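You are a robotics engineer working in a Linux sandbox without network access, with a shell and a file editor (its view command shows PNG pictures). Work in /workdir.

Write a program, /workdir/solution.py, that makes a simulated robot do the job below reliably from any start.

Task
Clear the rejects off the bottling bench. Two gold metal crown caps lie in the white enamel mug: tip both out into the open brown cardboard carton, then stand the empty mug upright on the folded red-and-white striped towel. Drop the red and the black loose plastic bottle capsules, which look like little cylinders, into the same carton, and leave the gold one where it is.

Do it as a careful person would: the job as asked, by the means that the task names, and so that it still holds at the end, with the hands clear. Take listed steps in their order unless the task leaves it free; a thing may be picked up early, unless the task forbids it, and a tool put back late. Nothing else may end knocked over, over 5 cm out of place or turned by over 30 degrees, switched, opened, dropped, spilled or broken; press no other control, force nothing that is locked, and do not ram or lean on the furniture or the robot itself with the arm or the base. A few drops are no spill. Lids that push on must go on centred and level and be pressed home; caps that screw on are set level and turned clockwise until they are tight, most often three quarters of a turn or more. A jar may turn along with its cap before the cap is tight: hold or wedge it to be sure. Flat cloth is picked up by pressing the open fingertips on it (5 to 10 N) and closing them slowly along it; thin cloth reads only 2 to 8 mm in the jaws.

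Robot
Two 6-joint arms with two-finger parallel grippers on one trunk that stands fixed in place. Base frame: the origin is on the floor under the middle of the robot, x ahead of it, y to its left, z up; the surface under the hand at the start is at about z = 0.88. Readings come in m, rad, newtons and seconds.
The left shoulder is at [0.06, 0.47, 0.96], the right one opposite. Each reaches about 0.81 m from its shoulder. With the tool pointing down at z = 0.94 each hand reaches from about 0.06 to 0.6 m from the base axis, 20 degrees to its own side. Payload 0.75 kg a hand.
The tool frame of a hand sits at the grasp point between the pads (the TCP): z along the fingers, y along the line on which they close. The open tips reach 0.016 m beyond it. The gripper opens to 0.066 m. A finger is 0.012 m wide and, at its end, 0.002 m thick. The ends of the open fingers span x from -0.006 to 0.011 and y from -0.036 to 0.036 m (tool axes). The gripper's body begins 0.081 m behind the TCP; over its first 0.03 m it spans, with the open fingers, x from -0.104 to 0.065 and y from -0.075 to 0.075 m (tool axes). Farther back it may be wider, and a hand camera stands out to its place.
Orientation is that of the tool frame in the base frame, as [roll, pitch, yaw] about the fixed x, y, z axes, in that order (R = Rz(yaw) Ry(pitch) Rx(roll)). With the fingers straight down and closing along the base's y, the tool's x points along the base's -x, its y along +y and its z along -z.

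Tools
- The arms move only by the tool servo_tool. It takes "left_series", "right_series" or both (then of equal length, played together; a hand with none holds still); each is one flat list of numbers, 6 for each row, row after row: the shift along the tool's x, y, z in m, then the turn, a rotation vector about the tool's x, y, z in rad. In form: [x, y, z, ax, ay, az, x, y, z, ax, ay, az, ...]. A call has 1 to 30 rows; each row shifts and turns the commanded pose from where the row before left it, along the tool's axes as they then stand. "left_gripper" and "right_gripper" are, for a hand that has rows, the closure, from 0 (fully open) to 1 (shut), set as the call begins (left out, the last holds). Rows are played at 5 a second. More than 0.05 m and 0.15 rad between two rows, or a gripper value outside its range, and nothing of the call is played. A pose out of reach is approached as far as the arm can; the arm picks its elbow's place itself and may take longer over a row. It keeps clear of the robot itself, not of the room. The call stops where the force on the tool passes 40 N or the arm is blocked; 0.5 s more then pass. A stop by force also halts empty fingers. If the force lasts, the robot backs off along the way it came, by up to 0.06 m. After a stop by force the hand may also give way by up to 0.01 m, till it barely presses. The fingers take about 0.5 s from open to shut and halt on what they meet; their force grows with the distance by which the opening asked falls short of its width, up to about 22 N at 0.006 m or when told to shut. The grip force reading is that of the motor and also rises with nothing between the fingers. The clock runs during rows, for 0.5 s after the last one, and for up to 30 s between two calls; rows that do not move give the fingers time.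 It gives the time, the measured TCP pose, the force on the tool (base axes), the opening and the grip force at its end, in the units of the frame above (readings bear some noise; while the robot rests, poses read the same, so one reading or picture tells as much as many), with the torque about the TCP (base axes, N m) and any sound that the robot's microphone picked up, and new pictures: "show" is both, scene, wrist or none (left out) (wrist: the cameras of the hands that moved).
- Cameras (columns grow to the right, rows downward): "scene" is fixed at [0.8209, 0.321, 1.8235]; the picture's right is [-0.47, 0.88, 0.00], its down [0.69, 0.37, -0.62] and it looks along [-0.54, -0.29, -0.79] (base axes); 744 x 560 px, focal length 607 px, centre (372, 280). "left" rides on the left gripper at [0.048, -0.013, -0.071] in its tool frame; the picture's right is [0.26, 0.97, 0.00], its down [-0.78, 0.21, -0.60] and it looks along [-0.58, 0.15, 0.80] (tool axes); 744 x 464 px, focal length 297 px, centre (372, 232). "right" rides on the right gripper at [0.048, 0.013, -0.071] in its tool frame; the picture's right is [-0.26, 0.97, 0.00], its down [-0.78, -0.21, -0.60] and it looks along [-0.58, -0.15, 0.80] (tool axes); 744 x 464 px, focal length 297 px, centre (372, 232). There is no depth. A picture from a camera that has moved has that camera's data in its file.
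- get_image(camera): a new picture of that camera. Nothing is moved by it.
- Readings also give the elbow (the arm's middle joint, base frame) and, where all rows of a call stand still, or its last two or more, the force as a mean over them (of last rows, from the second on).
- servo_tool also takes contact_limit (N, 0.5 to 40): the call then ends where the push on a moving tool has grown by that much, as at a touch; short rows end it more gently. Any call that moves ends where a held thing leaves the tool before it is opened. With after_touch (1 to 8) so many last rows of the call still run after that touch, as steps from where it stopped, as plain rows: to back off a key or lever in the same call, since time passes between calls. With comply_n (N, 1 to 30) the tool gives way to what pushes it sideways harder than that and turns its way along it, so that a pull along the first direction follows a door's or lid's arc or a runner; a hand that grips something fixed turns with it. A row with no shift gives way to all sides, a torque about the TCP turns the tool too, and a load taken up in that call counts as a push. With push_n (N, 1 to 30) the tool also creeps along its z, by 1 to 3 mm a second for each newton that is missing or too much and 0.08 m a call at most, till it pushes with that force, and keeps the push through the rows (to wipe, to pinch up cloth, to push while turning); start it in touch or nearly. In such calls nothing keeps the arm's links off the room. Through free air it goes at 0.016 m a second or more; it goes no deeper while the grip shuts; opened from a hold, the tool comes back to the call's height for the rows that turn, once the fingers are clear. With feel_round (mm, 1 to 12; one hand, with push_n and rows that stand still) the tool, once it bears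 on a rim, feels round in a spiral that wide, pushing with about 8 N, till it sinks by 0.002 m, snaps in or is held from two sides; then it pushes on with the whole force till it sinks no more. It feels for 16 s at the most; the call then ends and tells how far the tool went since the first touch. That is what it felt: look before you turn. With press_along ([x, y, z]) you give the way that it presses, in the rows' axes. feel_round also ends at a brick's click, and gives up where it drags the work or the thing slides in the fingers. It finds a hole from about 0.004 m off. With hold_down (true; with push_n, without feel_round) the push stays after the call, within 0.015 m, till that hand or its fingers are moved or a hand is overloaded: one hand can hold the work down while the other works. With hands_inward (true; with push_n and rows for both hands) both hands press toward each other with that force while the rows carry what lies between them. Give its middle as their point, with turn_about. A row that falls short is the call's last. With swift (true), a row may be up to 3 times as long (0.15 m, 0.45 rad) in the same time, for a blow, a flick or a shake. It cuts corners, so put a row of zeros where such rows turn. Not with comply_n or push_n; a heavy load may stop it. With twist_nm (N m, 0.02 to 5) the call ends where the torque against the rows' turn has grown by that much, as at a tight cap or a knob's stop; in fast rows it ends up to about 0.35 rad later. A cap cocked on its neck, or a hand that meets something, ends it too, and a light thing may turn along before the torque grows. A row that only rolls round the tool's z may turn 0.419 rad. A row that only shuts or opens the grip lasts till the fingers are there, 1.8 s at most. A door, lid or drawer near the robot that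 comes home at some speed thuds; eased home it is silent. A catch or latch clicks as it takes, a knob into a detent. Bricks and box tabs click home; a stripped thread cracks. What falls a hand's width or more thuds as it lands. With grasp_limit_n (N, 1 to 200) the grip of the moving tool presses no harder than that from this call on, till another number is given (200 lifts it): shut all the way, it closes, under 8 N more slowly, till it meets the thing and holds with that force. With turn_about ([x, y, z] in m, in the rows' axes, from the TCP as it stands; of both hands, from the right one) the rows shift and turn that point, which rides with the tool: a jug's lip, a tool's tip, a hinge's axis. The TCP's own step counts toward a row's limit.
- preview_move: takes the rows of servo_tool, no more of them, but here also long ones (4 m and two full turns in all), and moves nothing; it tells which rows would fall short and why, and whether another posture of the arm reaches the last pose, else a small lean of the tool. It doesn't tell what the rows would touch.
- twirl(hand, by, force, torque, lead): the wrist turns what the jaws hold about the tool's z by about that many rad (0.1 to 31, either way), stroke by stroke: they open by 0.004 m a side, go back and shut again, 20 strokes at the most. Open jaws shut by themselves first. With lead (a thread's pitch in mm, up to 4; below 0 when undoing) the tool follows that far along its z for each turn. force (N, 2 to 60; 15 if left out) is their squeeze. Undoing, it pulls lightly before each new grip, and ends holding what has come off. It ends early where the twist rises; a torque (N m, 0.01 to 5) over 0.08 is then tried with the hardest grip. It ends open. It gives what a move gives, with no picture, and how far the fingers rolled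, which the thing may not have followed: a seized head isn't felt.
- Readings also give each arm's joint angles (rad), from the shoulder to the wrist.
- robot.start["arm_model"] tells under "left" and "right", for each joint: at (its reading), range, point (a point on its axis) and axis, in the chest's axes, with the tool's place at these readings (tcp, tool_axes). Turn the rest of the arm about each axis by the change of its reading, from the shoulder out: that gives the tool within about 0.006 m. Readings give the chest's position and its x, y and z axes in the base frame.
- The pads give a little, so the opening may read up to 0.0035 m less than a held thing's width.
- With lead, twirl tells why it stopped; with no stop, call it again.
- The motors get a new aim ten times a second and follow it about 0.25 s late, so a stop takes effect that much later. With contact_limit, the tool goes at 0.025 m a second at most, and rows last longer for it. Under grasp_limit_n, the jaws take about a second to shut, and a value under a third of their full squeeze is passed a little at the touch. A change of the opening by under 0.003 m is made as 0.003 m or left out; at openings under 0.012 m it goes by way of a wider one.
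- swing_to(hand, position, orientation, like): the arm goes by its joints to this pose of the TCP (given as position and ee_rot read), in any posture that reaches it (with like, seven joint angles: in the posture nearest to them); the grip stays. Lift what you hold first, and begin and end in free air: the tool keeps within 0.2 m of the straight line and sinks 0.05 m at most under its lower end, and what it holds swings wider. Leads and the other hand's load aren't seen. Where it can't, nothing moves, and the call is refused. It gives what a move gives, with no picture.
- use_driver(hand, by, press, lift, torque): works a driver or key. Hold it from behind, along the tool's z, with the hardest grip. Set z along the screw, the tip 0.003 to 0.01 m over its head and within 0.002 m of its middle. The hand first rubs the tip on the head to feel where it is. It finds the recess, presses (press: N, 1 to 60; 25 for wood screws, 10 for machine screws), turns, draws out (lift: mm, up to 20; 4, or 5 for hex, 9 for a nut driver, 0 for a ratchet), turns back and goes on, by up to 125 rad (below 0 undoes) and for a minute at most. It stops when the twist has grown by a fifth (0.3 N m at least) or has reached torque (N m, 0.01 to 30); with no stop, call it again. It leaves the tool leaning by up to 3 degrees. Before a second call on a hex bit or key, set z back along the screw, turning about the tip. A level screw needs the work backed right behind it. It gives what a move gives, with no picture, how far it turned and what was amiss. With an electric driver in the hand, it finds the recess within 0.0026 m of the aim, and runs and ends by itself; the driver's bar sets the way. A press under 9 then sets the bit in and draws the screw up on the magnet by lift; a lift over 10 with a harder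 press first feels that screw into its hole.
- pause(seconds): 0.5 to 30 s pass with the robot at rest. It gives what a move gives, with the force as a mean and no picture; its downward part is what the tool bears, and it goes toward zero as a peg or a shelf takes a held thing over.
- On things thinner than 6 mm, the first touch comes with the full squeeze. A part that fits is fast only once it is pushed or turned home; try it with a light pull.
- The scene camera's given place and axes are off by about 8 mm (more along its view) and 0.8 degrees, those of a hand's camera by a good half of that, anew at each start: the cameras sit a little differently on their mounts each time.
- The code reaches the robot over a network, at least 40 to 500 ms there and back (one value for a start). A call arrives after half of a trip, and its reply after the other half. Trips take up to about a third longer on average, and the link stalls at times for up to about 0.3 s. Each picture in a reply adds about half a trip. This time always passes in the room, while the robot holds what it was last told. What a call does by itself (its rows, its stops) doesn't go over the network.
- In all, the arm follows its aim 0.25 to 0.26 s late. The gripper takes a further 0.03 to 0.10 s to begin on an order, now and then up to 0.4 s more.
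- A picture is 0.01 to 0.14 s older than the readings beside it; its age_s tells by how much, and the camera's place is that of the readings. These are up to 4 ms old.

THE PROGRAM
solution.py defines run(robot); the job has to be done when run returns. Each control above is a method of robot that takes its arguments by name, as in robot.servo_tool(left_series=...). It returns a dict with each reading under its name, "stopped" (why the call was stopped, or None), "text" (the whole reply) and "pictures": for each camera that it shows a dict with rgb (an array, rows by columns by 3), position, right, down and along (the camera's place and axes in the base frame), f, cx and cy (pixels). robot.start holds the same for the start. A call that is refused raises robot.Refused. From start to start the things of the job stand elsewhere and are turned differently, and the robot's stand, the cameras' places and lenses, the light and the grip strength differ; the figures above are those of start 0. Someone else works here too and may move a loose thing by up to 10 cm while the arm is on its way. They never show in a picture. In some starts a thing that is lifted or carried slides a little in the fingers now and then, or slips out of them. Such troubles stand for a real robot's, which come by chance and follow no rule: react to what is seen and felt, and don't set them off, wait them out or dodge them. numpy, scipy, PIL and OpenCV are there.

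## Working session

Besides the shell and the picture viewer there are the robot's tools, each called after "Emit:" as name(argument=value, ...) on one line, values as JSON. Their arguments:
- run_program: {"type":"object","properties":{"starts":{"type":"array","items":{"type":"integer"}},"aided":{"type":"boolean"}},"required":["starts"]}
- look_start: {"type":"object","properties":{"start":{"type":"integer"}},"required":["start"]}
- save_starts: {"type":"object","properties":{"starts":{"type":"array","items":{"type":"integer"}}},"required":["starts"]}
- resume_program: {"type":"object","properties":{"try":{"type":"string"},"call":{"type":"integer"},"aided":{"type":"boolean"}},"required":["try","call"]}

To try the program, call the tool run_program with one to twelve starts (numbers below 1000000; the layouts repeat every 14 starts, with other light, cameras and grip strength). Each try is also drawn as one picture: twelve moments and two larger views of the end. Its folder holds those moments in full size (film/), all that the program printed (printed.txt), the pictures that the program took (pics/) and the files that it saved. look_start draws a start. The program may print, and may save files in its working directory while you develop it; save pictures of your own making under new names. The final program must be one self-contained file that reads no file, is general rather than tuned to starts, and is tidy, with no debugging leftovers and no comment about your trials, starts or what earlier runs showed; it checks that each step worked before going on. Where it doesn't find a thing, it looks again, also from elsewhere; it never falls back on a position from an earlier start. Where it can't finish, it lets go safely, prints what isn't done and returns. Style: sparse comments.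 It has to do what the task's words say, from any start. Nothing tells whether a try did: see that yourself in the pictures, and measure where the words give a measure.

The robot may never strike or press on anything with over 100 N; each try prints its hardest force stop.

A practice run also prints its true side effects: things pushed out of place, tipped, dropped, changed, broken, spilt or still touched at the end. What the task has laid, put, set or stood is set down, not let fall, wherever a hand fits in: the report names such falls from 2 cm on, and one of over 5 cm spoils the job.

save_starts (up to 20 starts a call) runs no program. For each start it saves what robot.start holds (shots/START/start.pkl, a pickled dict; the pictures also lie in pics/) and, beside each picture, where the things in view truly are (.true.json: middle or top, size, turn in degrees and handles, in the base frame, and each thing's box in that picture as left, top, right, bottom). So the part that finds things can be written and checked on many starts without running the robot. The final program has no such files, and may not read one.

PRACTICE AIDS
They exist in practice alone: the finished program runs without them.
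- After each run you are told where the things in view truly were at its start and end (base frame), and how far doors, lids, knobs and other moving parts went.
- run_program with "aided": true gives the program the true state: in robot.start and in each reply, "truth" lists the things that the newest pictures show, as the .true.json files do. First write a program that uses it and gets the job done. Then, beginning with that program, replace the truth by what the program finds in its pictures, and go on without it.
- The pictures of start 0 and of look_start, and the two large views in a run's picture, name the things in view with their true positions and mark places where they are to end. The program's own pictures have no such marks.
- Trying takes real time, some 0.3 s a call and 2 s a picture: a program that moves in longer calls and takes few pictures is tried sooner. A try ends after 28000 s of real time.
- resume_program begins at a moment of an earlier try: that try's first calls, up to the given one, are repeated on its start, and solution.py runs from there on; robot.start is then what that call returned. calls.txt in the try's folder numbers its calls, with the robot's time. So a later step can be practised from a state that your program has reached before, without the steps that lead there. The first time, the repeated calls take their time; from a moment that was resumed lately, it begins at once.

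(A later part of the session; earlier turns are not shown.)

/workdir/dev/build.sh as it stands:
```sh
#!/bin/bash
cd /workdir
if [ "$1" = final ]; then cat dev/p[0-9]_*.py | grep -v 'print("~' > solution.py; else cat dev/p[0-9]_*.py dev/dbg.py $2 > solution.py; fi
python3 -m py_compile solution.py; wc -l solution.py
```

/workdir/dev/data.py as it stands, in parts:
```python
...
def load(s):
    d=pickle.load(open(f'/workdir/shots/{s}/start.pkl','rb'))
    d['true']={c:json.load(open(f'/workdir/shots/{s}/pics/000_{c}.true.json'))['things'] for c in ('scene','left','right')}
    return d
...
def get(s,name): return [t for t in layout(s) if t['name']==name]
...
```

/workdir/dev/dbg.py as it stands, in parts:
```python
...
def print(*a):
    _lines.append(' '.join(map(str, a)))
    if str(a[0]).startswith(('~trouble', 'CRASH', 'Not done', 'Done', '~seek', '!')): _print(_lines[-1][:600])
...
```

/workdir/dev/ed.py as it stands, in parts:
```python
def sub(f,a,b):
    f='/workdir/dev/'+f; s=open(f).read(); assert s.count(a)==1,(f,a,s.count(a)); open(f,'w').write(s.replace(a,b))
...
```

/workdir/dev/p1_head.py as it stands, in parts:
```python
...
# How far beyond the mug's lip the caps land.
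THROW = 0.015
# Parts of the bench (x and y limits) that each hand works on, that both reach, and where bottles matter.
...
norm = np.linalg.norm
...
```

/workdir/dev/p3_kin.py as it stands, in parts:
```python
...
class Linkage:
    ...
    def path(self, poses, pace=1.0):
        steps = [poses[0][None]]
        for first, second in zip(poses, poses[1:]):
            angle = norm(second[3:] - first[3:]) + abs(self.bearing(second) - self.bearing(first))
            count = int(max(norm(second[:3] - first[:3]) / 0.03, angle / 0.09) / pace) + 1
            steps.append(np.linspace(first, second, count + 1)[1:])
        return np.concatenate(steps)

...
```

```bash
cd /workdir; cat dev/p6_job.py dev/dbg.py
```

```text
class Job:
    def __init__(self, robot):
        self.robot, self.room = robot, Room()
        self.left, self.right = Arm(robot, "left"), Arm(robot, "right")
        self.scene_camera = self.scene_colour = self.towel = None
        self.mug_places, self.mug_full, self.tipped = [], True, False
        self.picked, self.drops = set(), []

    # Looking

    def scene(self):
        """A view from the scene camera with the robot and the carton hidden; keeps track of the carton."""
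        view = View(self.robot.get_image(camera="scene")["pictures"]["scene"], self.scene_colour)
        if self.scene_camera:
            view.origin, view.axes = self.scene_camera
        for arm in (self.left, self.right):
            view.hide_balls(*arm.balls(arm.position, arm.frame, arm.tool()))
        known = self.room.carton
        if not known or carton_score(view, known.xy, known.yaw) < 0.85 * known.score:
            found = find_carton(view, around(known.xy, 0.12) if known else CARTON_AREA)
            print("~carton", found)
            if found.score > 0.4:
                self.room.carton = found
        if self.room.carton:
            view.hide(box_points(self.room.carton, CARTON_HALF + 0.003, CARTON_TOP))
        return view

    def calibrate(self):
        view = self.scene()
        self.scene_camera, self.scene_colour = true_scene_camera(view), view.bench_colour
        self.room.carton = None

    def check_carton(self):
        before = self.room.carton
        self.scene()
        now = self.room.carton
        if norm(now.xy - before.xy) > 0.012 or abs(np.sin(now.yaw - before.yaw)) > 0.15:
            raise Trouble("the carton isn't where it was")

    def survey(self):
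        """Notes the carton, the towel and the bottles; returns likely places of the other things."""
        view, places = self.scene(), {"mug": []}
        rim, score = find_mug(view, RIGHT_AREA)
        if score > 0.15:
            places["mug"].append(rim[:2])
            view.hide(mug_points(rim, 0.06))
        towel = find_towel(view, RIGHT_AREA)
        if towel.score > 0.4:
            self.towel = towel
        if self.towel:
            view.hide(box_points(self.towel, TOWEL_HALF + 0.005, TOWEL_TOP))
        self.room.note_bottles(view)
        for colour in ("red", "black"):
            places[colour] = [found.middle[:2] for found in find_capsules(view, colour, LEFT_AREA) if found.score > 0.3]
        print("~survey", self.towel, np.array([b.xy for b in self.room.bottles]).round(3).tolist(), places)
        if not self.room.carton:
            self.room.carton = self.seek_box(self.left, "carton", find_carton, 0.35)
            self.park(self.left)
        return places

    def look_at(self, arm, target, lean, distance=0.17):
        self.room.travel(arm, self.room.viewpoint(arm, target, lean, distance), rest=1, opening=FULL_OPENING)
        return arm.look()

    def seek(self, arm, name, guesses, height, lean, find):
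        """Looks at the guessed places, then all over the arm's side of the bench, till
        find(view, xy) gives (place, thing) from nearly above that place."""
        sweep = [(x, y * np.sign(arm.shoulder[1])) for y in (0.3, 0.46, 0.14, -0.02) for x in (0.3, 0.42, 0.54)]
        for xy in [*guesses, *sweep]:
            with suppress(Trouble):
                view = self.look_at(arm, at(xy, height), lean)
                found = find(view, xy)
                if found and norm(found[0] - xy) > 0.035:
                    view = self.look_at(arm, at(found[0], height), lean)
                    found = find(view, found[0])
                if found:
                    return found[1], view
            print("~seek", name, xy)
        raise Trouble(f"the {name} wasn't found")

    def seek_box(self, arm, name, finder, least_score):
        def find(view, xy):
            box = finder(view, around(xy, 0.14))
            print("~box", box)
            return (box.xy, box) if box.score > least_score else None

        return self.seek(arm, name, [], CARTON_TOP, 0.0, find)[0]

    def look_into_carton(self):
        """Views of the carton's floor from above, one after the other."""
        for short in (0, 0.05):
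            self.scene()
            carton = self.room.carton
            view = self.look_at(self.left, at(carton.xy, BENCH) - short * heading(self.left.bearing(carton.xy)), 0.0, 0.28)
            yield view, carton

    # Handling

    def close_in(self, arm, hover, grasp, place, track, opening):
        """Takes the open fingers to the grasp, following the thing as the hand camera sees it."""
        self.room.travel(arm, hover, rest=1)
        self.check_carton()
        shift = np.zeros(3)
        for pose, within, leeway in ((hover, 0.006, 0.04), (hover, 0.006, 0.012), (grasp, 0.003, 0.014)):
            if pose is grasp:
                arm.move(shifted(grasp, shift), pace=0.5, rest=1, opening=opening)
            arm.settle(within)
            seen = track(arm.look(), place + shift, leeway)
            print("~close in", None if seen is None else seen - place - shift, arm.pose[:3] - arm.position)
            if seen is None or norm(seen - place - shift) > leeway:
                arm.move(shifted(hover, shift))
                raise Trouble("the thing to be picked up isn't where it was")
            shift = seen - place
            arm.pose = shifted(pose, shift)
            arm.settle(within)
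        arm.picked_at = arm.pose
        return seen

    def lower(self, arm, pose):
        """Lowers what the hand holds till it stands, which should be at about this pose."""
        arm.move(shifted(pose, 0.04 * UP), pace=0.7, rest=1)
        arm.settle(0.005)
        arm.move(shifted(pose, 0.012 * UP), pace=0.4, rest=3)
        free = arm.push
        for _ in range(14):
            height = arm.position[2]
            arm.move(shifted(arm.pose, -0.004 * UP), rest=2)
            print("~lower", arm.position - pose[:3], arm.push)
            if arm.push > free + 7 and height - arm.position[2] < 0.002:
                arm.move(shifted(arm.pose, 0.005 * UP))
                return
            free = min(free, arm.push)
        raise Trouble("nothing was felt under the load")

    def let_go(self, arm, rise=0.07):
        arm.grip(min(arm.opening + 0.037, 0.06))
        arm.held, arm.load = None, np.zeros((0, 4))
        arm.move(arm.raised(arm.pose, arm.position[2] + rise, 0), pace=0.6)

    def park(self, arm):
        self.room.travel(arm, np.r_[0.27, 0.58 * np.sign(arm.shoulder[1]), 1.14, 0.1, 0, 0])

    def withdraw(self, arm):
        """Puts back whatever the hand still holds, and takes the arm out of the way."""
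        if arm.held:
            if arm.opening > SHUT:
                self.room.travel(arm, shifted(arm.picked_at, 0.06 * UP))
                self.lower(arm, arm.picked_at)
            self.let_go(arm)
        self.park(arm)
        return True

    # The mug

    def inspect_mug(self):
        """Finds the mug and notes whether it holds caps: (mug, whether it stands on the towel)."""
        def find(view, xy):
            rim = measure_mug(view, xy, 0.16)
            return None if rim is None else (rim[:2], rim)

        guesses = self.mug_places + self.survey()["mug"]
        rim, view = self.seek(self.right, "mug", guesses, BENCH + MUG_HEIGHT, 0.0, find)
        handle = find_handle(view, rim)
        self.mug_places, self.mug_full = [rim[:2]], not self.tipped or gold_share(view, rim) > 0.012
        self.room.things["mug"] = [Post(rim[:2], MUG_RADIUS + 0.002, rim[2])]
        self.room.things["handle"] = [Post((rim + 0.058 * handle)[:2], 0.018, rim[2])]
        print("~handle", handle, "gold", gold_share(view, rim))
        view.hide(np.concatenate([mug_points(rim), mug_points(rim + 0.06 * handle, 0.016)]))
        towel = find_towel(view, around(rim, 0.1))
        print("~towel", towel, depth_inside(towel, TOWEL_HALF, rim))
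        return Mug(rim, UP, handle), towel.score > 0.06 and depth_inside(towel, TOWEL_HALF, rim) > MUG_RADIUS

    def pick_mug(self, mug):
        arm = self.right
        del self.room.things["mug"]
        rim = self.close_in(arm, *self.room.mug_grasp(arm, mug), mug.rim, track_mug, RIM_OPENING)
        arm.grip(0)
        if not SHUT < arm.opening < 0.012:
            self.let_go(arm)
            raise Trouble("the fingers missed the mug's wall")
        del self.room.things["handle"]
        arm.held = Mug((rim - arm.position) @ arm.frame, UP @ arm.frame, mug.handle @ arm.frame)
        arm.move(arm.raised(arm.pose, arm.pose[2] + 0.07, 0), pace=0.5, rest=1)

    def held_mug(self):
        """The mug in the right hand's tool frame, as its camera shows it; None once it has gone."""
        arm, mug = self.right, self.right.held
        view = arm.look()
        view.origin, view.axes = (view.origin - arm.position) @ arm.frame, view.axes @ arm.frame
        rim, axis, share = fit_pinched_rim(view, mug.rim, mug.axis)
        print("~held", rim, axis, round(share, 2), arm.opening)
        if arm.opening < SHUT and share < 0.6:
            return None
        if share > 0.45:
            mug = arm.held = Mug(rim, axis, mug.handle)
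        middle = mug.rim - mug.axis * MUG_HEIGHT / 2
        arm.load = np.array([[*middle, 0.058], [*(middle + 0.052 * mug.handle), 0.032]])
        return mug

    def tip_mug(self, mug):
        arm = self.right
        ready, first, *poses = self.room.tipping(arm, mug)
        self.room.travel(arm, ready, pace=0.8)
        try:
            arm.move(first, pace=0.6, rest=1)
            arm.settle(0.006)
            self.check_carton()
            print("~tip", np.array(poses), self.room.carton)
            self.tipped = True
            arm.move(*poses, pace=0.4, rest=4)
            self.mug_full = False
        finally:
            arm.move(*[pose for pose in [*poses[::-1], first] if pose[3] < arm.pose[3]], ready)

    def stand_mug(self, mug):
        arm, foot = self.right, at(self.towel.xy, TOWEL_TOP)
        above, pose = self.room.standing(arm, mug, foot)
        if norm(arm.pose[:3] - above[:3]) > 0.015:
            self.room.travel(arm, above, rest=1)
            return
        seen = find_towel(self.scene(), around(foot, 0.12))
        print("~towel", seen, self.towel)
        if seen.score > 0.25 and norm(seen.xy - self.towel.xy) > 0.02:
            self.towel = seen
            return
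        self.lower(arm, pose)
        self.let_go(arm)
        self.room.things["mug"] = [Post(foot[:2], 0.075, TOWEL_TOP + MUG_HEIGHT)]
        self.mug_places, self.towel = [foot[:2]], None

    def clear_mug(self):
        """Does the next thing that the mug needs; true once it stands empty on the towel."""
        arm = self.right
        if arm.held:
            mug = self.held_mug()
            if mug is None:
                self.mug_places = [(arm.position + arm.frame @ arm.held.rim)[:2]]
                self.let_go(arm)
            elif self.mug_full:
                self.tip_mug(mug)
            else:
                self.stand_mug(mug)
            return False
        mug, on_towel = self.inspect_mug()
        if on_towel and not self.mug_full:
            return True
        if not self.towel:
            self.towel = self.seek_box(arm, "towel", find_towel, 0.25)
        self.pick_mug(mug)
        return False

    def count_caps(self):
        for view, carton in self.look_into_carton():
            pass
        return True

    # The capsules

    def pick_capsule(self, colour):
        arm, places = self.left, self.survey()

        def find(view, xy):
            for capsule in measure_capsules(view, colour, xy, 0.2):
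                if depth_inside(self.room.carton, CARTON_HALF, capsule.middle) < 0:
                    return capsule.middle[:2], capsule
            return None

        capsule, view = self.seek(arm, f"{colour} capsule", places[colour], BENCH + CAPSULE_HEIGHT / 2, rad(20), find)
        agreeing = [xy for xy in places[colour] if norm(xy - capsule.middle[:2]) < 0.05]
        middle = resting(np.mean([capsule.middle[:2], *agreeing[:1]], axis=0), capsule.axis)
        others = [xy for other in ("red", "black") if other != colour for xy in places[other][:1]]
        others += [(near.middle + middle - capsule.middle)[:2] for other in ("red", "black", "gold")
                   for near in find_capsules(view, other, around(middle, 0.12)) if near.score > 0.5]
        self.room.things["capsules"] = [Post(xy, 0.02, BENCH + CAPSULE_HEIGHT) for xy in others if norm(xy - middle[:2]) > 0.035]
        print("~others", middle, [post.xy for post in self.room.things["capsules"]])

        def track(view, place, reach):
            return track_capsule(view, colour, place, capsule.axis, reach)

        self.close_in(arm, *self.room.capsule_grasp(arm, middle, capsule.axis), middle, track, FULL_OPENING)
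        arm.grip(0, force=10)
        arm.held, arm.load = capsule, np.array([[*CAPSULE_IN_HAND, 0.031]])
        self.picked.add(colour)
        arm.move(shifted(arm.pose, 0.05 * UP), pace=0.6, rest=1)

    def drop_capsule(self):
        arm = self.left
        above, pose = self.room.dropping(arm, self.drops)
        self.room.travel(arm, above, rest=1)
        self.check_carton()
        arm.move(pose, pace=0.7, rest=1)
        print("~drop", pose, arm.position, arm.opening)
        self.drops.append(arm.position[:2])
        self.let_go(arm, 0.09)

    def lies_in_carton(self, colour):
        for view, carton in self.look_into_carton():
            found = find_capsules(view, colour, around(carton.xy, 0.15))
            print("~in carton", [(round(c.score, 2), round(depth_inside(carton, CARTON_HALF, c.middle), 3)) for c in found])
            if any(capsule.score > 0.45 and depth_inside(carton, CARTON_HALF, capsule.middle) > -0.01 for capsule in found):
                return True
        return False

    def clear_capsule(self, colour):
        """Does the next thing that the capsule needs; true once it is seen in the carton."""
        arm = self.left
        if arm.held and arm.opening > 0.015:
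            self.drop_capsule()
        elif arm.held:
            self.let_go(arm)
        elif colour in self.picked and self.lies_in_carton(colour):
            return True
        else:
            self.pick_capsule(colour)
        return False

    # The whole job

    def work(self, step, *arguments):
        """Repeats a step till it reports that it's done; returns what stood in the way, if anything."""
        troubles = []
        for _ in range(40):
            try:
                if step(*arguments):
                    return None
            except Trouble as trouble:
                print("~trouble:", trouble)
                troubles.append(str(trouble))
                if troubles.count(troubles[-1]) > 3:
                    break
        return troubles[-1] if troubles else "it didn't hold"

    def run(self):
        self.calibrate()
        steps = [("taking the left hand aside", self.withdraw, self.left),
                 ("emptying the mug and standing it on the towel", self.clear_mug),
                 ("clearing the right hand", self.withdraw, self.right),
                 ("seeing both caps in the carton", self.count_caps)]
        for colour in ("red", "black"):
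            steps += [(f"dropping the {colour} capsule into the carton", self.clear_capsule, colour)]
        steps += [("clearing the left hand", self.withdraw, self.left)]
        results = [(name, self.work(*step)) for name, *step in steps]
        print("\n".join(f"Not done: {name} ({trouble})." for name, trouble in results if trouble) or "Done.")


def run(robot):
    Job(robot).run()


# ---- development wrapper
np.set_printoptions(precision=3, suppress=True, linewidth=250, legacy="1.25")
_run, _print, _lines = run, print, []
def print(*a):
    _lines.append(' '.join(map(str, a)))
    if str(a[0]).startswith(('~trouble', 'CRASH', 'Not done', 'Done', '~seek', '!')): _print(_lines[-1][:600])
def run(robot):
    import pickle, traceback, time
    log = []
    class Spy:
        start = robot.start
        Refused = robot.Refused
        def __getattr__(self, name):
            def call(**kw):
                o = getattr(robot, name)(**kw)
                side = 'left' if 'left_series' in kw else 'right'
                ex = [l for l in o['text'].split('\n') if not l.startswith(('left_', 'right_', 'chest', 'clock')) and 'allow a turn' not in l]
                if name == 'servo_tool':
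                    print(f'  #{len(log)+1} t={o["clock"]} {side[0]} n={len(kw[side+"_series"])//6} p={o[side+"_position"]} F={o[side+"_ft_force"]} op={o[side+"_opening"]} q={np.round(o[side+"_joint angles"],2)[3:]}', o['stopped'] or '', ex or '')
                else:
                    print(f'  #{len(log)+1} {name} {kw}', [t for t in ex if 'heard' in t] or '')
                log.append((name, {k: v for k, v in kw.items() if 'series' not in k}, {k: v for k, v in o.items() if k != 'pictures'}))
                return o
            return call
    paths, _move = [], Arm.move
    def move(self, *poses, **kw):
        paths.append((len(log), self.side, self.path([self.pose, *poses], 0.5), self.tool(), self.position - self.pose[:3]))
        return _move(self, *poses, **kw)
    Arm.move = move
    try:
        _run(Spy())
    except Exception:
        print('CRASH', traceback.format_exc()[-600:])
    print('cpu', time.process_time())
    pickle.dump(paths, open('paths.pkl', 'wb'))
    open('log.txt', 'w').write('\n'.join(_lines))
    pickle.dump((dict(robot.start, pictures=None), log), open('log.pkl', 'wb'))
```

Emit:
run_program(starts=[120,121,122], aided=true)

```text
start 120: the program ran to its end; ended at 159 s after 107 calls; force stops 0; side effects: none; picture: runs/011_start120/film.png
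truly, at the start (base frame, m): enamel mug middle [0.4, -0.242, 0.92], turned -90.0 degrees; empty waste carton middle [0.361, 0.012, 0.935], turned 95.0 degrees; crown cap middle [0.4, -0.21, 0.887], turned -90.0 degrees; crown cap middle [0.4, -0.244, 0.887], turned -90.0 degrees; folded tea towel middle [0.366, -0.46, 0.888], turned 60.0 degrees; shrink capsule middle [0.445, 0.197, 0.905], turned 171.0 degrees; shrink capsule middle [0.367, 0.238, 0.905], turned 99.0 degrees; corked bottle middle [0.59, 0.503, 1.03], turned -90.0 degrees; new cork middle [0.582, 0.608, 0.908], turned -34.0 degrees; shrink capsule middle [0.59, 0.343, 0.905], turned -90.0 degrees; juice bottle middle [0.59, -0.247, 0.995], turned -90.0 degrees; wooden box lid middle [0.59, -0.577, 0.885], turned -90.0 degrees; new cork middle [0.582, 0.653, 0.908], turned -87.0 degrees; corked bottle middle [0.575, 0.173, 1.03], turned -90.0 degrees; new cork middle [0.582, 0.698, 0.908], turned -140.0 degrees; new cork middle [0.638, 0.608, 0.908], turned 125.0 degrees
truly, at the end (base frame, m): enamel mug middle [0.359, -0.466, 0.937], turned -151.0 degrees; empty waste carton middle [0.361, 0.012, 0.935], turned 95.0 degrees; crown cap middle [0.305, -0.083, 0.887], turned 83.0 degrees; crown cap middle [0.383, -0.046, 0.887], turned 90.0 degrees; folded tea towel middle [0.366, -0.46, 0.888], turned 60.0 degrees; shrink capsule middle [0.424, -0.011, 0.902], turned 9.0 degrees; shrink capsule middle [0.342, -0.006, 0.902], turned 48.0 degrees; corked bottle middle [0.59, 0.503, 1.03], turned -90.0 degrees; wooden box lid middle [0.59, -0.577, 0.885], turned -90.0 degrees; cork tray middle [0.61, 0.653, 0.891], turned -90.0 degrees; stoppers drawer middle [0.445, -0.64, 0.745], slid to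 0.0 (shut 0.0, open 0.315); new cork middle [0.638, 0.608, 0.908], turned 125.0 degrees
truly, parts that move: sprung label roller slides from 0 (shut) to 22 (open) mm: -0 at the start, -0 to -0 on the way, -0 at the end; labeller roller arm turns from 0 (shut) to 52 (open) degrees: 0 at the start, 0 to 0 on the way, 0 at the end; labeller turntable turns from 0 (shut) to 360 (open) degrees: 0 at the start, 0 to 0 on the way, 0 at the end; stoppers drawer slides from 0 (shut) to 315 (open) mm: 0 at the start, 0 to 0 on the way, 0 at the end
Done.

start 121: the program ran to its end; ended at 160 s after 97 calls; force stops 0; side effects: none; picture: runs/011_start121/film.png
truly, at the start (base frame, m): enamel mug middle [0.45, -0.271, 0.92], turned -90.0 degrees; empty waste carton middle [0.428, -0.042, 0.935], turned 83.0 degrees; crown cap middle [0.45, -0.239, 0.887], turned -90.0 degrees; folded tea towel middle [0.452, -0.556, 0.888], turned 140.0 degrees; shrink capsule middle [0.475, 0.28, 0.905], turned -34.0 degrees; shrink capsule middle [0.535, 0.266, 0.905], turned -78.0 degrees; corked bottle middle [0.64, 0.474, 1.03], turned -90.0 degrees; new cork middle [0.632, 0.579, 0.908], turned -34.0 degrees; juice bottle middle [0.64, -0.276, 0.995], turned -90.0 degrees; new cork middle [0.632, 0.624, 0.908], turned -87.0 degrees; shrink capsule middle [0.64, 0.314, 0.905], turned -90.0 degrees
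truly, at the end (base frame, m): enamel mug middle [0.439, -0.563, 0.937], turned -166.0 degrees; empty waste carton middle [0.428, -0.042, 0.935], turned 83.0 degrees; crown cap middle [0.352, -0.121, 0.887], turned -27.0 degrees; crown cap middle [0.411, -0.111, 0.887], turned 177.0 degrees; folded tea towel middle [0.452, -0.556, 0.888], turned 140.0 degrees; shrink capsule middle [0.434, -0.026, 0.909], turned -60.0 degrees; shrink capsule middle [0.453, -0.13, 0.902], turned 43.0 degrees; corked bottle middle [0.64, 0.474, 1.03], turned -90.0 degrees; house wine bottle middle [0.63, 0.774, 1.03], turned -90.0 degrees
truly, parts that move: cloths drawer slides from 0 (shut) to 315 (open) mm: 0 at the start, 0 to 0 on the way, 0 at the end; sprung label roller slides from 0 (shut) to 22 (open) mm: -0 at the start, -0 to -0 on the way, -0 at the end; labeller roller arm turns from 0 (shut) to 52 (open) degrees: 0 at the start, 0 to 0 on the way, 0 at the end; labeller turntable turns from 0 (shut) to 360 (open) degrees: 0 at the start, 0 to 0 on the way, 0 at the end; bottle labeller crank turns from 0 (shut) to 360 (open) degrees: 0 at the start, 0 to 0 on the way, 0 at the end
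Done.

start 122: the program ran to its end; ended at 142 s after 102 calls; force stops 0; side effects: none; picture: runs/011_start122/film.png
truly, at the start (base frame, m): enamel mug middle [0.37, -0.215, 0.92], turned -90.0 degrees; empty waste carton middle [0.364, -0.02, 0.935], turned 179.0 degrees; crown cap middle [0.37, -0.183, 0.887], turned -90.0 degrees; folded tea towel middle [0.343, -0.542, 0.888], turned 15.0 degrees; shrink capsule middle [0.424, 0.24, 0.905], turned -24.0 degrees; shrink capsule middle [0.342, 0.35, 0.905], turned -96.0 degrees; corked bottle middle [0.56, 0.53, 1.03], turned -90.0 degrees; shrink capsule middle [0.56, 0.37, 0.905], turned -90.0 degrees; wooden box lid middle [0.56, -0.55, 0.885], turned -90.0 degrees; new cork middle [0.552, 0.635, 0.908], turned -34.0 degrees; corked bottle middle [0.545, 0.2, 1.03], turned -90.0 degrees; juice bottle middle [0.56, -0.22, 0.995], turned -90.0 degrees; new cork middle [0.552, 0.68, 0.908], turned -87.0 degrees; new cork middle [0.608, 0.635, 0.908], turned 125.0 degrees; new cork middle [0.552, 0.725, 0.908], turned -140.0 degrees; cork tray middle [0.58, 0.68, 0.891], turned -90.0 degrees
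truly, at the end (base frame, m): enamel mug middle [0.343, -0.556, 0.937], turned -170.0 degrees; empty waste carton middle [0.364, -0.02, 0.935], turned 179.0 degrees; crown cap middle [0.373, -0.077, 0.887], turned -141.0 degrees; crown cap middle [0.426, -0.024, 0.887], turned -51.0 degrees; folded tea towel middle [0.343, -0.542, 0.888], turned 15.0 degrees; shrink capsule middle [0.366, 0.01, 0.902], turned 17.0 degrees; shrink capsule middle [0.293, -0.037, 0.902], turned -72.0 degrees; corked bottle middle [0.56, 0.53, 1.03], turned -90.0 degrees; wooden box lid middle [0.56, -0.55, 0.885], turned -90.0 degrees; house wine bottle middle [0.55, 0.83, 1.03], turned -90.0 degrees; cork tray middle [0.58, 0.68, 0.891], turned -90.0 degrees; new cork middle [0.608, 0.635, 0.908], turned 125.0 degrees; new cork middle [0.608, 0.68, 0.908], turned -9.0 degrees; shrink capsule middle [0.56, 0.37, 0.905], turned -90.0 degrees; new cork middle [0.608, 0.725, 0.908], turned -105.0 degrees; stoppers drawer middle [0.445, -0.69, 0.745], slid to 0.0 (shut 0.0, open 0.315)
truly, parts that move: sprung label roller slides from 0 (shut) to 22 (open) mm: -0 at the start, -0 to -0 on the way, -0 at the end; labeller roller arm turns from 0 (shut) to 52 (open) degrees: 0 at the start, 0 to 0 on the way, 0 at the end; stoppers drawer slides from 0 (shut) to 315 (open) mm: 0 at the start, 0 to 0 on the way, 0 at the end
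Done.
```

```bash
cd /workdir; grep -v '^  #' runs/011_start120/log.txt | cut -c1-220; cat dev/runs.py dev/audit.py dev/lib.py dev/ed.py; ls runs/011_start120/pics
```

```text
~carton Box(xy=array([0.354, 0.012]), yaw=1.684242728174528, score=0.796017032004733)
~carton Box(xy=array([0.362, 0.012]), yaw=1.6580627893946132, score=0.8048143136782707)
~survey Box(xy=array([ 0.372, -0.459]), yaw=1.0471975511965976, score=0.7518602013587952) [[0.588, -0.246], [0.576, 0.178], [0.588, 0.502], [0.592, -0.142]] {'mug': [array([ 0.408, -0.228])], 'red': [array([0.444, 0.197]
~mug [ 0.403 -0.229  0.961] 0.94 0.94 [ 0.345 -0.256  1.207]
~handle [-0.087 -0.996  0.   ] gold 0.14504864055874284
~towel Box(xy=array([ 0.403, -0.229]), yaw=0.0, score=0.0) 0.079
~mug [ 0.399 -0.228  0.959] 0.88 1.0 [ 0.338 -0.24   1.082]
~close in [-0.003  0.001 -0.003] [-0.003 -0.     0.004]
~mug [ 0.4   -0.228  0.959] 0.99 [ 0.332 -0.239  1.08 ]
~close in [ 0.    -0.001  0.   ] [0.003 0.    0.004]
~mug [ 0.399 -0.228  0.959] 0.93 [ 0.332 -0.241  1.024]
~close in [-0.001  0.001 -0.   ] [-0.    -0.    -0.001]
~held [ 0.004 -0.039 -0.015] [ 0.006  0.006 -1.   ] 0.91 0.0027
~tip [[0.351 0.044 1.15  1.658 0.    0.785]
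 [0.344 0.033 1.153 1.833 0.    0.785]
 [0.338 0.022 1.171 2.007 0.    0.785]
 [0.332 0.011 1.188 2.182 0.    0.785]
 [0.326 0.001 1.206 2.356 0.    0.785]] Box(xy=array([0.362, 0.012]), yaw=1.6580627893946132, score=0.8048143136782707)
~held [ 0.002 -0.04  -0.014] [-0.014  0.002 -1.   ] 0.95 0.0024
~held [ 0.002 -0.038 -0.014] [-0.063  0.001 -0.998] 0.87 0.0024
~towel Box(xy=array([ 0.371, -0.461]), yaw=1.0471975511965976, score=0.4861026406288147) Box(xy=array([ 0.372, -0.459]), yaw=1.0471975511965976, score=0.7518602013587952)
~lower [-0.001 -0.001  0.011] 5.77
~lower [-0.001 -0.001  0.007] 5.56
~lower [-0.002 -0.001  0.002] 5.0
~lower [-0.001 -0.     0.001] 8.07
~lower [-0.     0.    -0.001] 16.24
~survey None [[0.592, -0.246], [0.576, 0.178], [0.588, 0.502], [0.592, -0.142]] {'mug': [array([ 0.372, -0.466])], 'red': [array([0.442, 0.199])], 'black': [array([0.365, 0.24 ]), array([0.22 , 0.502])]}
~mug [ 0.373 -0.463  0.98 ] 0.95 0.95 [ 0.308 -0.448  1.205]
~handle [-0.906 -0.423  0.   ] gold 0.0
~towel Box(xy=array([ 0.367, -0.466]), yaw=0.9948376736367679, score=0.18417301774024963) 0.0725786437626907
~survey None [[0.592, -0.246], [0.592, 0.506], [0.576, 0.178], [0.592, -0.142]] {'mug': [array([ 0.37, -0.46])], 'red': [array([0.442, 0.199])], 'black': [array([0.367, 0.239]), array([0.22 , 0.502])]}
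~red [0.441 0.211 0.905] [0. 0. 1.] 0.91 [0.444 0.209 0.898] 1.0
~others [0.443 0.204 0.905] [array([0.367, 0.239])]
~track [0.443 0.204 0.905] [0.444 0.202 0.898] 0.84 1.0
~close in [ 0.001 -0.002 -0.007] [-0.003 -0.001 -0.003]
~track [0.444 0.202 0.898] [0.438 0.204 0.904] 0.86 1.0
~close in [-0.006  0.002  0.006] [0.002 0.    0.004]
~track [0.438 0.204 0.904] [0.446 0.199 0.9  ] 0.73 1.0
~close in [ 0.007 -0.005 -0.004] [-0.     0.001 -0.   ]
~drop [0.361 0.011 0.997 0.436 0.    0.   ] [0.363 0.012 1.007] 0.0315
~in carton [(0.84, 0.021)]
~survey None [[0.592, -0.246], [0.576, 0.178], [0.588, 0.502], [0.592, -0.142]] {'mug': [array([ 0.37, -0.46])], 'red': [], 'black': [array([0.367, 0.239]), array([0.22 , 0.502])]}
~black [0.364 0.253 0.905] [0. 0. 1.] 0.88 [0.369 0.25  0.895] 1.0
~others [0.368 0.245 0.905] []
~track [0.368 0.245 0.905] [0.369 0.245 0.897] 0.88 1.0
~close in [ 0.001 -0.    -0.008] [ 0.  0. -0.]
~track [0.369 0.245 0.897] [0.369 0.244 0.897] 0.92 1.0
~close in [ 0. -0. -0.] [0.    0.001 0.002]
~track [0.369 0.244 0.897] [0.369 0.241 0.899] 0.79 0.89
~close in [ 0.    -0.003  0.003] [-0.    -0.001  0.001]
~drop [ 0.381 -0.029  0.997  0.436  0.     0.   ] [ 0.382 -0.031  0.995] 0.0315
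~in carton [(0.87, 0.066), (0.34, -0.024), (0.18, 0.026)]
Done.
cpu 15.15577532
"""Pictures of a run with the arm state at the time."""
import json,pickle,glob,os,numpy as np
from PIL import Image
def pic(f):
    d=json.load(open(f.replace('.png','.json'))); d['rgb']=np.array(Image.open(f).convert('RGB')); d['file']=f; return d
class Fake:
    def __init__(s,start): s.start=start
def shots(run,Arm,cams=('left','right')):
    """yields (call number, camera, picture, arm, truth, last reply)"""
    start,log=pickle.load(open(run+'/log.pkl','rb'))
    start['pictures']={c:pic(f'{run}/pics/000_{c}.png') for c in ('left','right','scene')}
    arms={c:Arm(Fake(start),c) for c in ('left','right')}
    files={c:sorted(glob.glob(f'{run}/pics/*_{c}.png'))[1:] for c in ('left','right','scene')}
    last=start
    for n,(name,kw,o) in enumerate(log,1):
        if name=='get_image':
            c=kw['camera']; f=files[c].pop(0)
            if c in cams: yield n,c,pic(f),arms.get(c,arms),o.get('truth'),last
        elif 'left_position' in o:
            last=o
            for a in arms.values(): a.read(o)
import sys; sys.path.insert(0,'/workdir/dev')
from lib import *; from runs import *; import data
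for run in sys.argv[1:]:
    s=int(run.split('start')[1].split('_')[0]); start,log=pickle.load(open(run+'/log.pkl','rb'))
    m=np.array(data.get(s,'enamel mug')[0]['centre'][:2]); C=data.get(s,'empty waste carton')[0]
    carton=Box(np.array(C['centre'][:2]),rad(C['yaw']),1)
    out=f'{s} L{s%14} t={[o["clock"] for _,_,o in log if "clock" in o][-1]:.0f} n={len(log)}'
    if os.path.exists(run+'/paths.pkl'):
        best={}
        for n,side,steps,tool,off in pickle.load(open(run+'/paths.pkl','rb')):
            k=Linkage(start,side); mid,r=k.balls(steps[:,:3]+np.minimum(off,0)*UP,k.frames(steps),tool); xy,z=mid[...,:2],mid[...,2]
            g={}
            for name,d,o in (('cork1',(.175,.415),0),('cork2',(.19,.745),0),('j1',(.19,-.005),1),('j2',(.19,.095),1)):
                H=np.linspace(0,BOTTLES[o][-1,0],30); R=np.interp(H,*BOTTLES[o].T)
                g['b']=min(g.get('b',9),(np.hypot(np.maximum(norm(xy-m-d,axis=-1)[...,None]-R,0),z[...,None]-BENCH-H).min(-1)-r).min())
            g['c']=(np.hypot(depth_inside(carton,CARTON_HALF,xy),np.maximum(z-CARTON_TOP,0))-r).min()
            g['g']=(np.hypot(np.maximum(norm(xy-m-(.19,.585),axis=-1)-.018,0),np.maximum(z-.93,0))-r).min()
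            for key,v in g.items():
                if v<best.get((side[0],key),(9,))[0]: best[side[0],key]=(v,n)
        out+=' gaps '+' '.join(f'{a}{b}:{v*1000:.0f}@{n}' for (a,b),(v,n) in sorted(best.items()) if v<0.08)
    caps=[[t['centre'] for t in o['truth'] if t['name']=='crown cap'] for _,_,o in log if o.get('truth')]
    caps=[c for c in caps if len(c)==2]
    if caps:
        u=(carton.xy-[.06,-.47])/norm(carton.xy-[.06,-.47])
        out+=' caps '+' '.join(f'({(c[:2]-carton.xy)@u*1000:.0f},{(c[:2]-carton.xy)@[-u[1],u[0]]*1000:.0f})' for c in caps[-1])
    for n,(name,kw,o) in enumerate(log,1):
        ex=[l for l in o['text'].split('\n') if not l.startswith(('left_','right_','chest','clock','taken')) and 'allow a turn' not in l and l.strip() and l!='done']
        if ex: out+=f' #{n}'+str(ex)[:70]
    print(out)
import glob
exec(''.join(open(f).read() for f in sorted(glob.glob('/workdir/dev/p[0-9]_*.py'))))
np.set_printoptions(precision=3,suppress=True,linewidth=200)
def sub(f,a,b):
    f='/workdir/dev/'+f; s=open(f).read(); assert s.count(a)==1,(f,a,s.count(a)); open(f,'w').write(s.replace(a,b))
def func(f,name,new):
    """replace a def (top level or method) by name"""
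    import re
    f='/workdir/dev/'+f; L=open(f).read().split('\n')
    i=[k for k,l in enumerate(L) if re.match(r'( {4})?def '+name+r'\(',l)]; assert len(i)==1,(name,i); i=i[0]
    ind=len(L[i])-len(L[i].lstrip()); j=i+1
    while j<len(L) and (not L[j].strip() or len(L[j])-len(L[j].lstrip())>ind): j+=1
    while not L[j-1].strip(): j-=1
    L[i:j]=new.strip('\n').split('\n') if new else []
    open(f,'w').write('\n'.join(L))
000_left.json
000_left.png
000_right.json
000_right.png
000_scene.json
000_scene.png
001_scene.json
001_scene.png
003_scene.json
003_scene.png
006_right.json
006_right.png
008_scene.json
008_scene.png
009_right.json
009_right.png
012_right.json
012_right.png
016_right.json
016_right.png
019_right.json
019_right.png
028_scene.json
028_scene.png
032_right.json
032_right.png
035_right.json
035_right.png
036_scene.json
036_scene.png
052_scene.json
052_scene.png
054_right.json
054_right.png
057_scene.json
057_scene.png
059_left.json
059_left.png
060_scene.json
060_scene.png
062_left.json
062_left.png
063_scene.json
063_scene.png
065_left.json
065_left.png
068_scene.json
068_scene.png
069_left.json
069_left.png
073_left.json
073_left.png
078_left.json
078_left.png
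088_scene.json
088_scene.png
092_scene.json
092_scene.png
094_left.json
094_left.png
095_scene.json
095_scene.png
097_left.json
097_left.png
100_scene.json
100_scene.png
102_left.json
102_left.png
106_left.json
106_left.png
111_left.json
111_left.png
117_scene.json
117_scene.png
121_scene.json
121_scene.png
123_left.json
123_left.png
```

View /workdir/runs/011_start120/film.png

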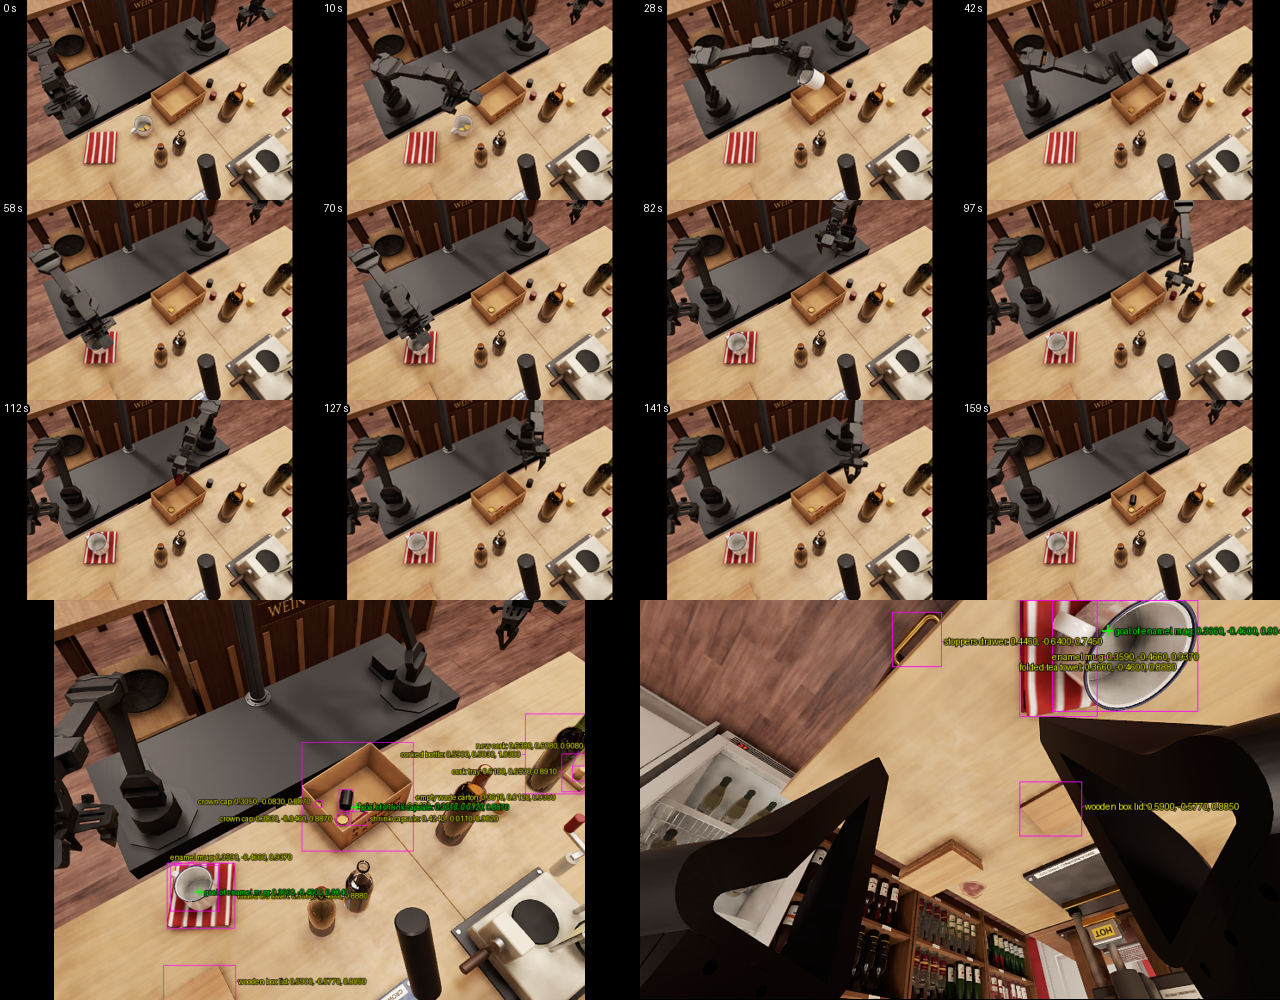

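```bash
cd /workdir; cat dev/data.py | head -30; sed -i 's/^import sys; sys.path.insert(0,.\/workdir\/dev.)$/&/' dev/audit.py; python3 - <<'E'
import sys; sys.path.insert(0,'/workdir/dev')
from lib import *; import pickle,glob
for run in sorted(glob.glob('runs/01[01]_*')):
    start,log=pickle.load(open(run+'/log.pkl','rb'))
    T=[o['truth'] for _,_,o in log if o.get('truth')]
    C=[t for tt in T for t in tt if t['name']=='empty waste carton'][0]
    c=np.array(C['centre'][:2])
    caps=[[t['centre'] for t in tt if t['name']=='crown cap'] for tt in T]
    caps=[x for x in caps if len(x)==2][-1]
    u=(c-[.06,-.47])/norm(c-[.06,-.47])
    print(run,' '.join(f'({(np.array(x[:2])-c)@u*1000:.0f},{(np.array(x[:2])-c)@[-u[1],u[0]]*1000:.0f})' for x in caps))
E
```

```text
import json,pickle,numpy as np,glob,os
def load(s):
    d=pickle.load(open(f'/workdir/shots/{s}/start.pkl','rb'))
    d['true']={c:json.load(open(f'/workdir/shots/{s}/pics/000_{c}.true.json'))['things'] for c in ('scene','left','right')}
    return d
_L={}
def layout(s):
    k=s%14
    if k not in _L:
        T={}
        for f in glob.glob('/workdir/shots/*'):
            n=int(os.path.basename(f))
            if n%14==k:
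                for c in ('scene','left','right'):
                    for t in json.load(open(f'{f}/pics/000_{c}.true.json'))['things']:
                        T[(t['name'],tuple(t['centre']))]=t
        _L[k]=list(T.values())
    return _L[k]
def get(s,name): return [t for t in layout(s) if t['name']==name]
STARTS=sorted(int(os.path.basename(f)) for f in glob.glob('/workdir/shots/*'))
runs/010_start107 (-33,-49) (-86,-15)
runs/010_start108 (-92,37) (-64,77)
runs/010_start109 (34,13) (-66,18)
runs/010_start110 (-45,-51) (-56,-11)
runs/010_start111 (40,28) (-6,-71)
runs/010_start112 (-35,-83) (-29,-1)
runs/010_start113 (-55,-4) (-60,-25)
runs/010_start115 (-40,-0) (-72,28)
runs/010_start116 (-83,33) (-70,14)
runs/010_start118 (-80,-28) (-38,-14)
runs/011_start120 (-110,-3) (-38,-49)
runs/011_start121 (-109,6) (-63,-32)
runs/011_start122 (-42,-39) (31,-54)
```

```bash
cd /workdir; ls runs/011_start120/film; python3 - <<'E'
from PIL import Image
import glob
fs=sorted(glob.glob('runs/011_start120/film/*.png'))
a=[Image.open(f) for f in fs[2:4]]+[Image.open('runs/011_start120/pics/059_left.png'),Image.open('runs/011_start120/pics/062_left.png')]
W=Image.new('RGB',(1488,1024))
for i,x in enumerate(a): W.paste(x,((i%2)*744,(i//2)*560))
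W.save('/tmp/a.png')
E
```

```text
00_0s.png
01_10s.png
02_28s.png
03_42s.png
04_58s.png
05_70s.png
06_82s.png
07_97s.png
08_112s.png
09_127s.png
10_141s.png
11_159s.png
```

View /tmp/a.png

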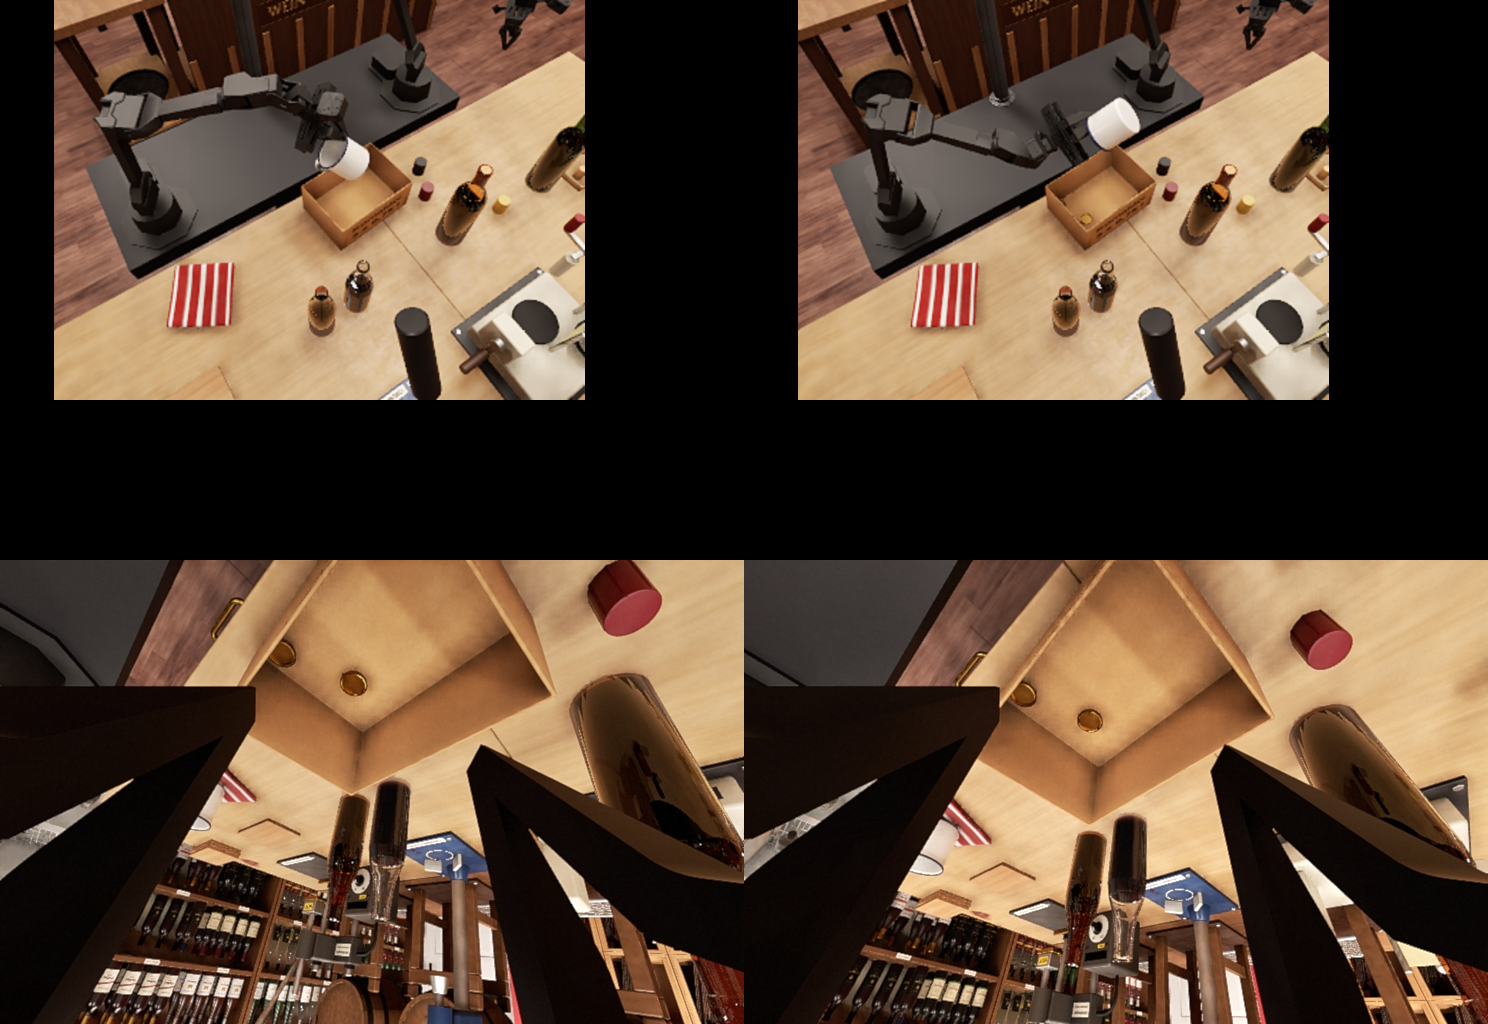

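```bash
cd /workdir; python3 - <<'E'
import sys; sys.path.insert(0,'dev')
from ed import *
sub('p1_head.py','THROW = 0.015','THROW = 0.045')
E
dev/build.sh
```

```text
1304 solution.py
```

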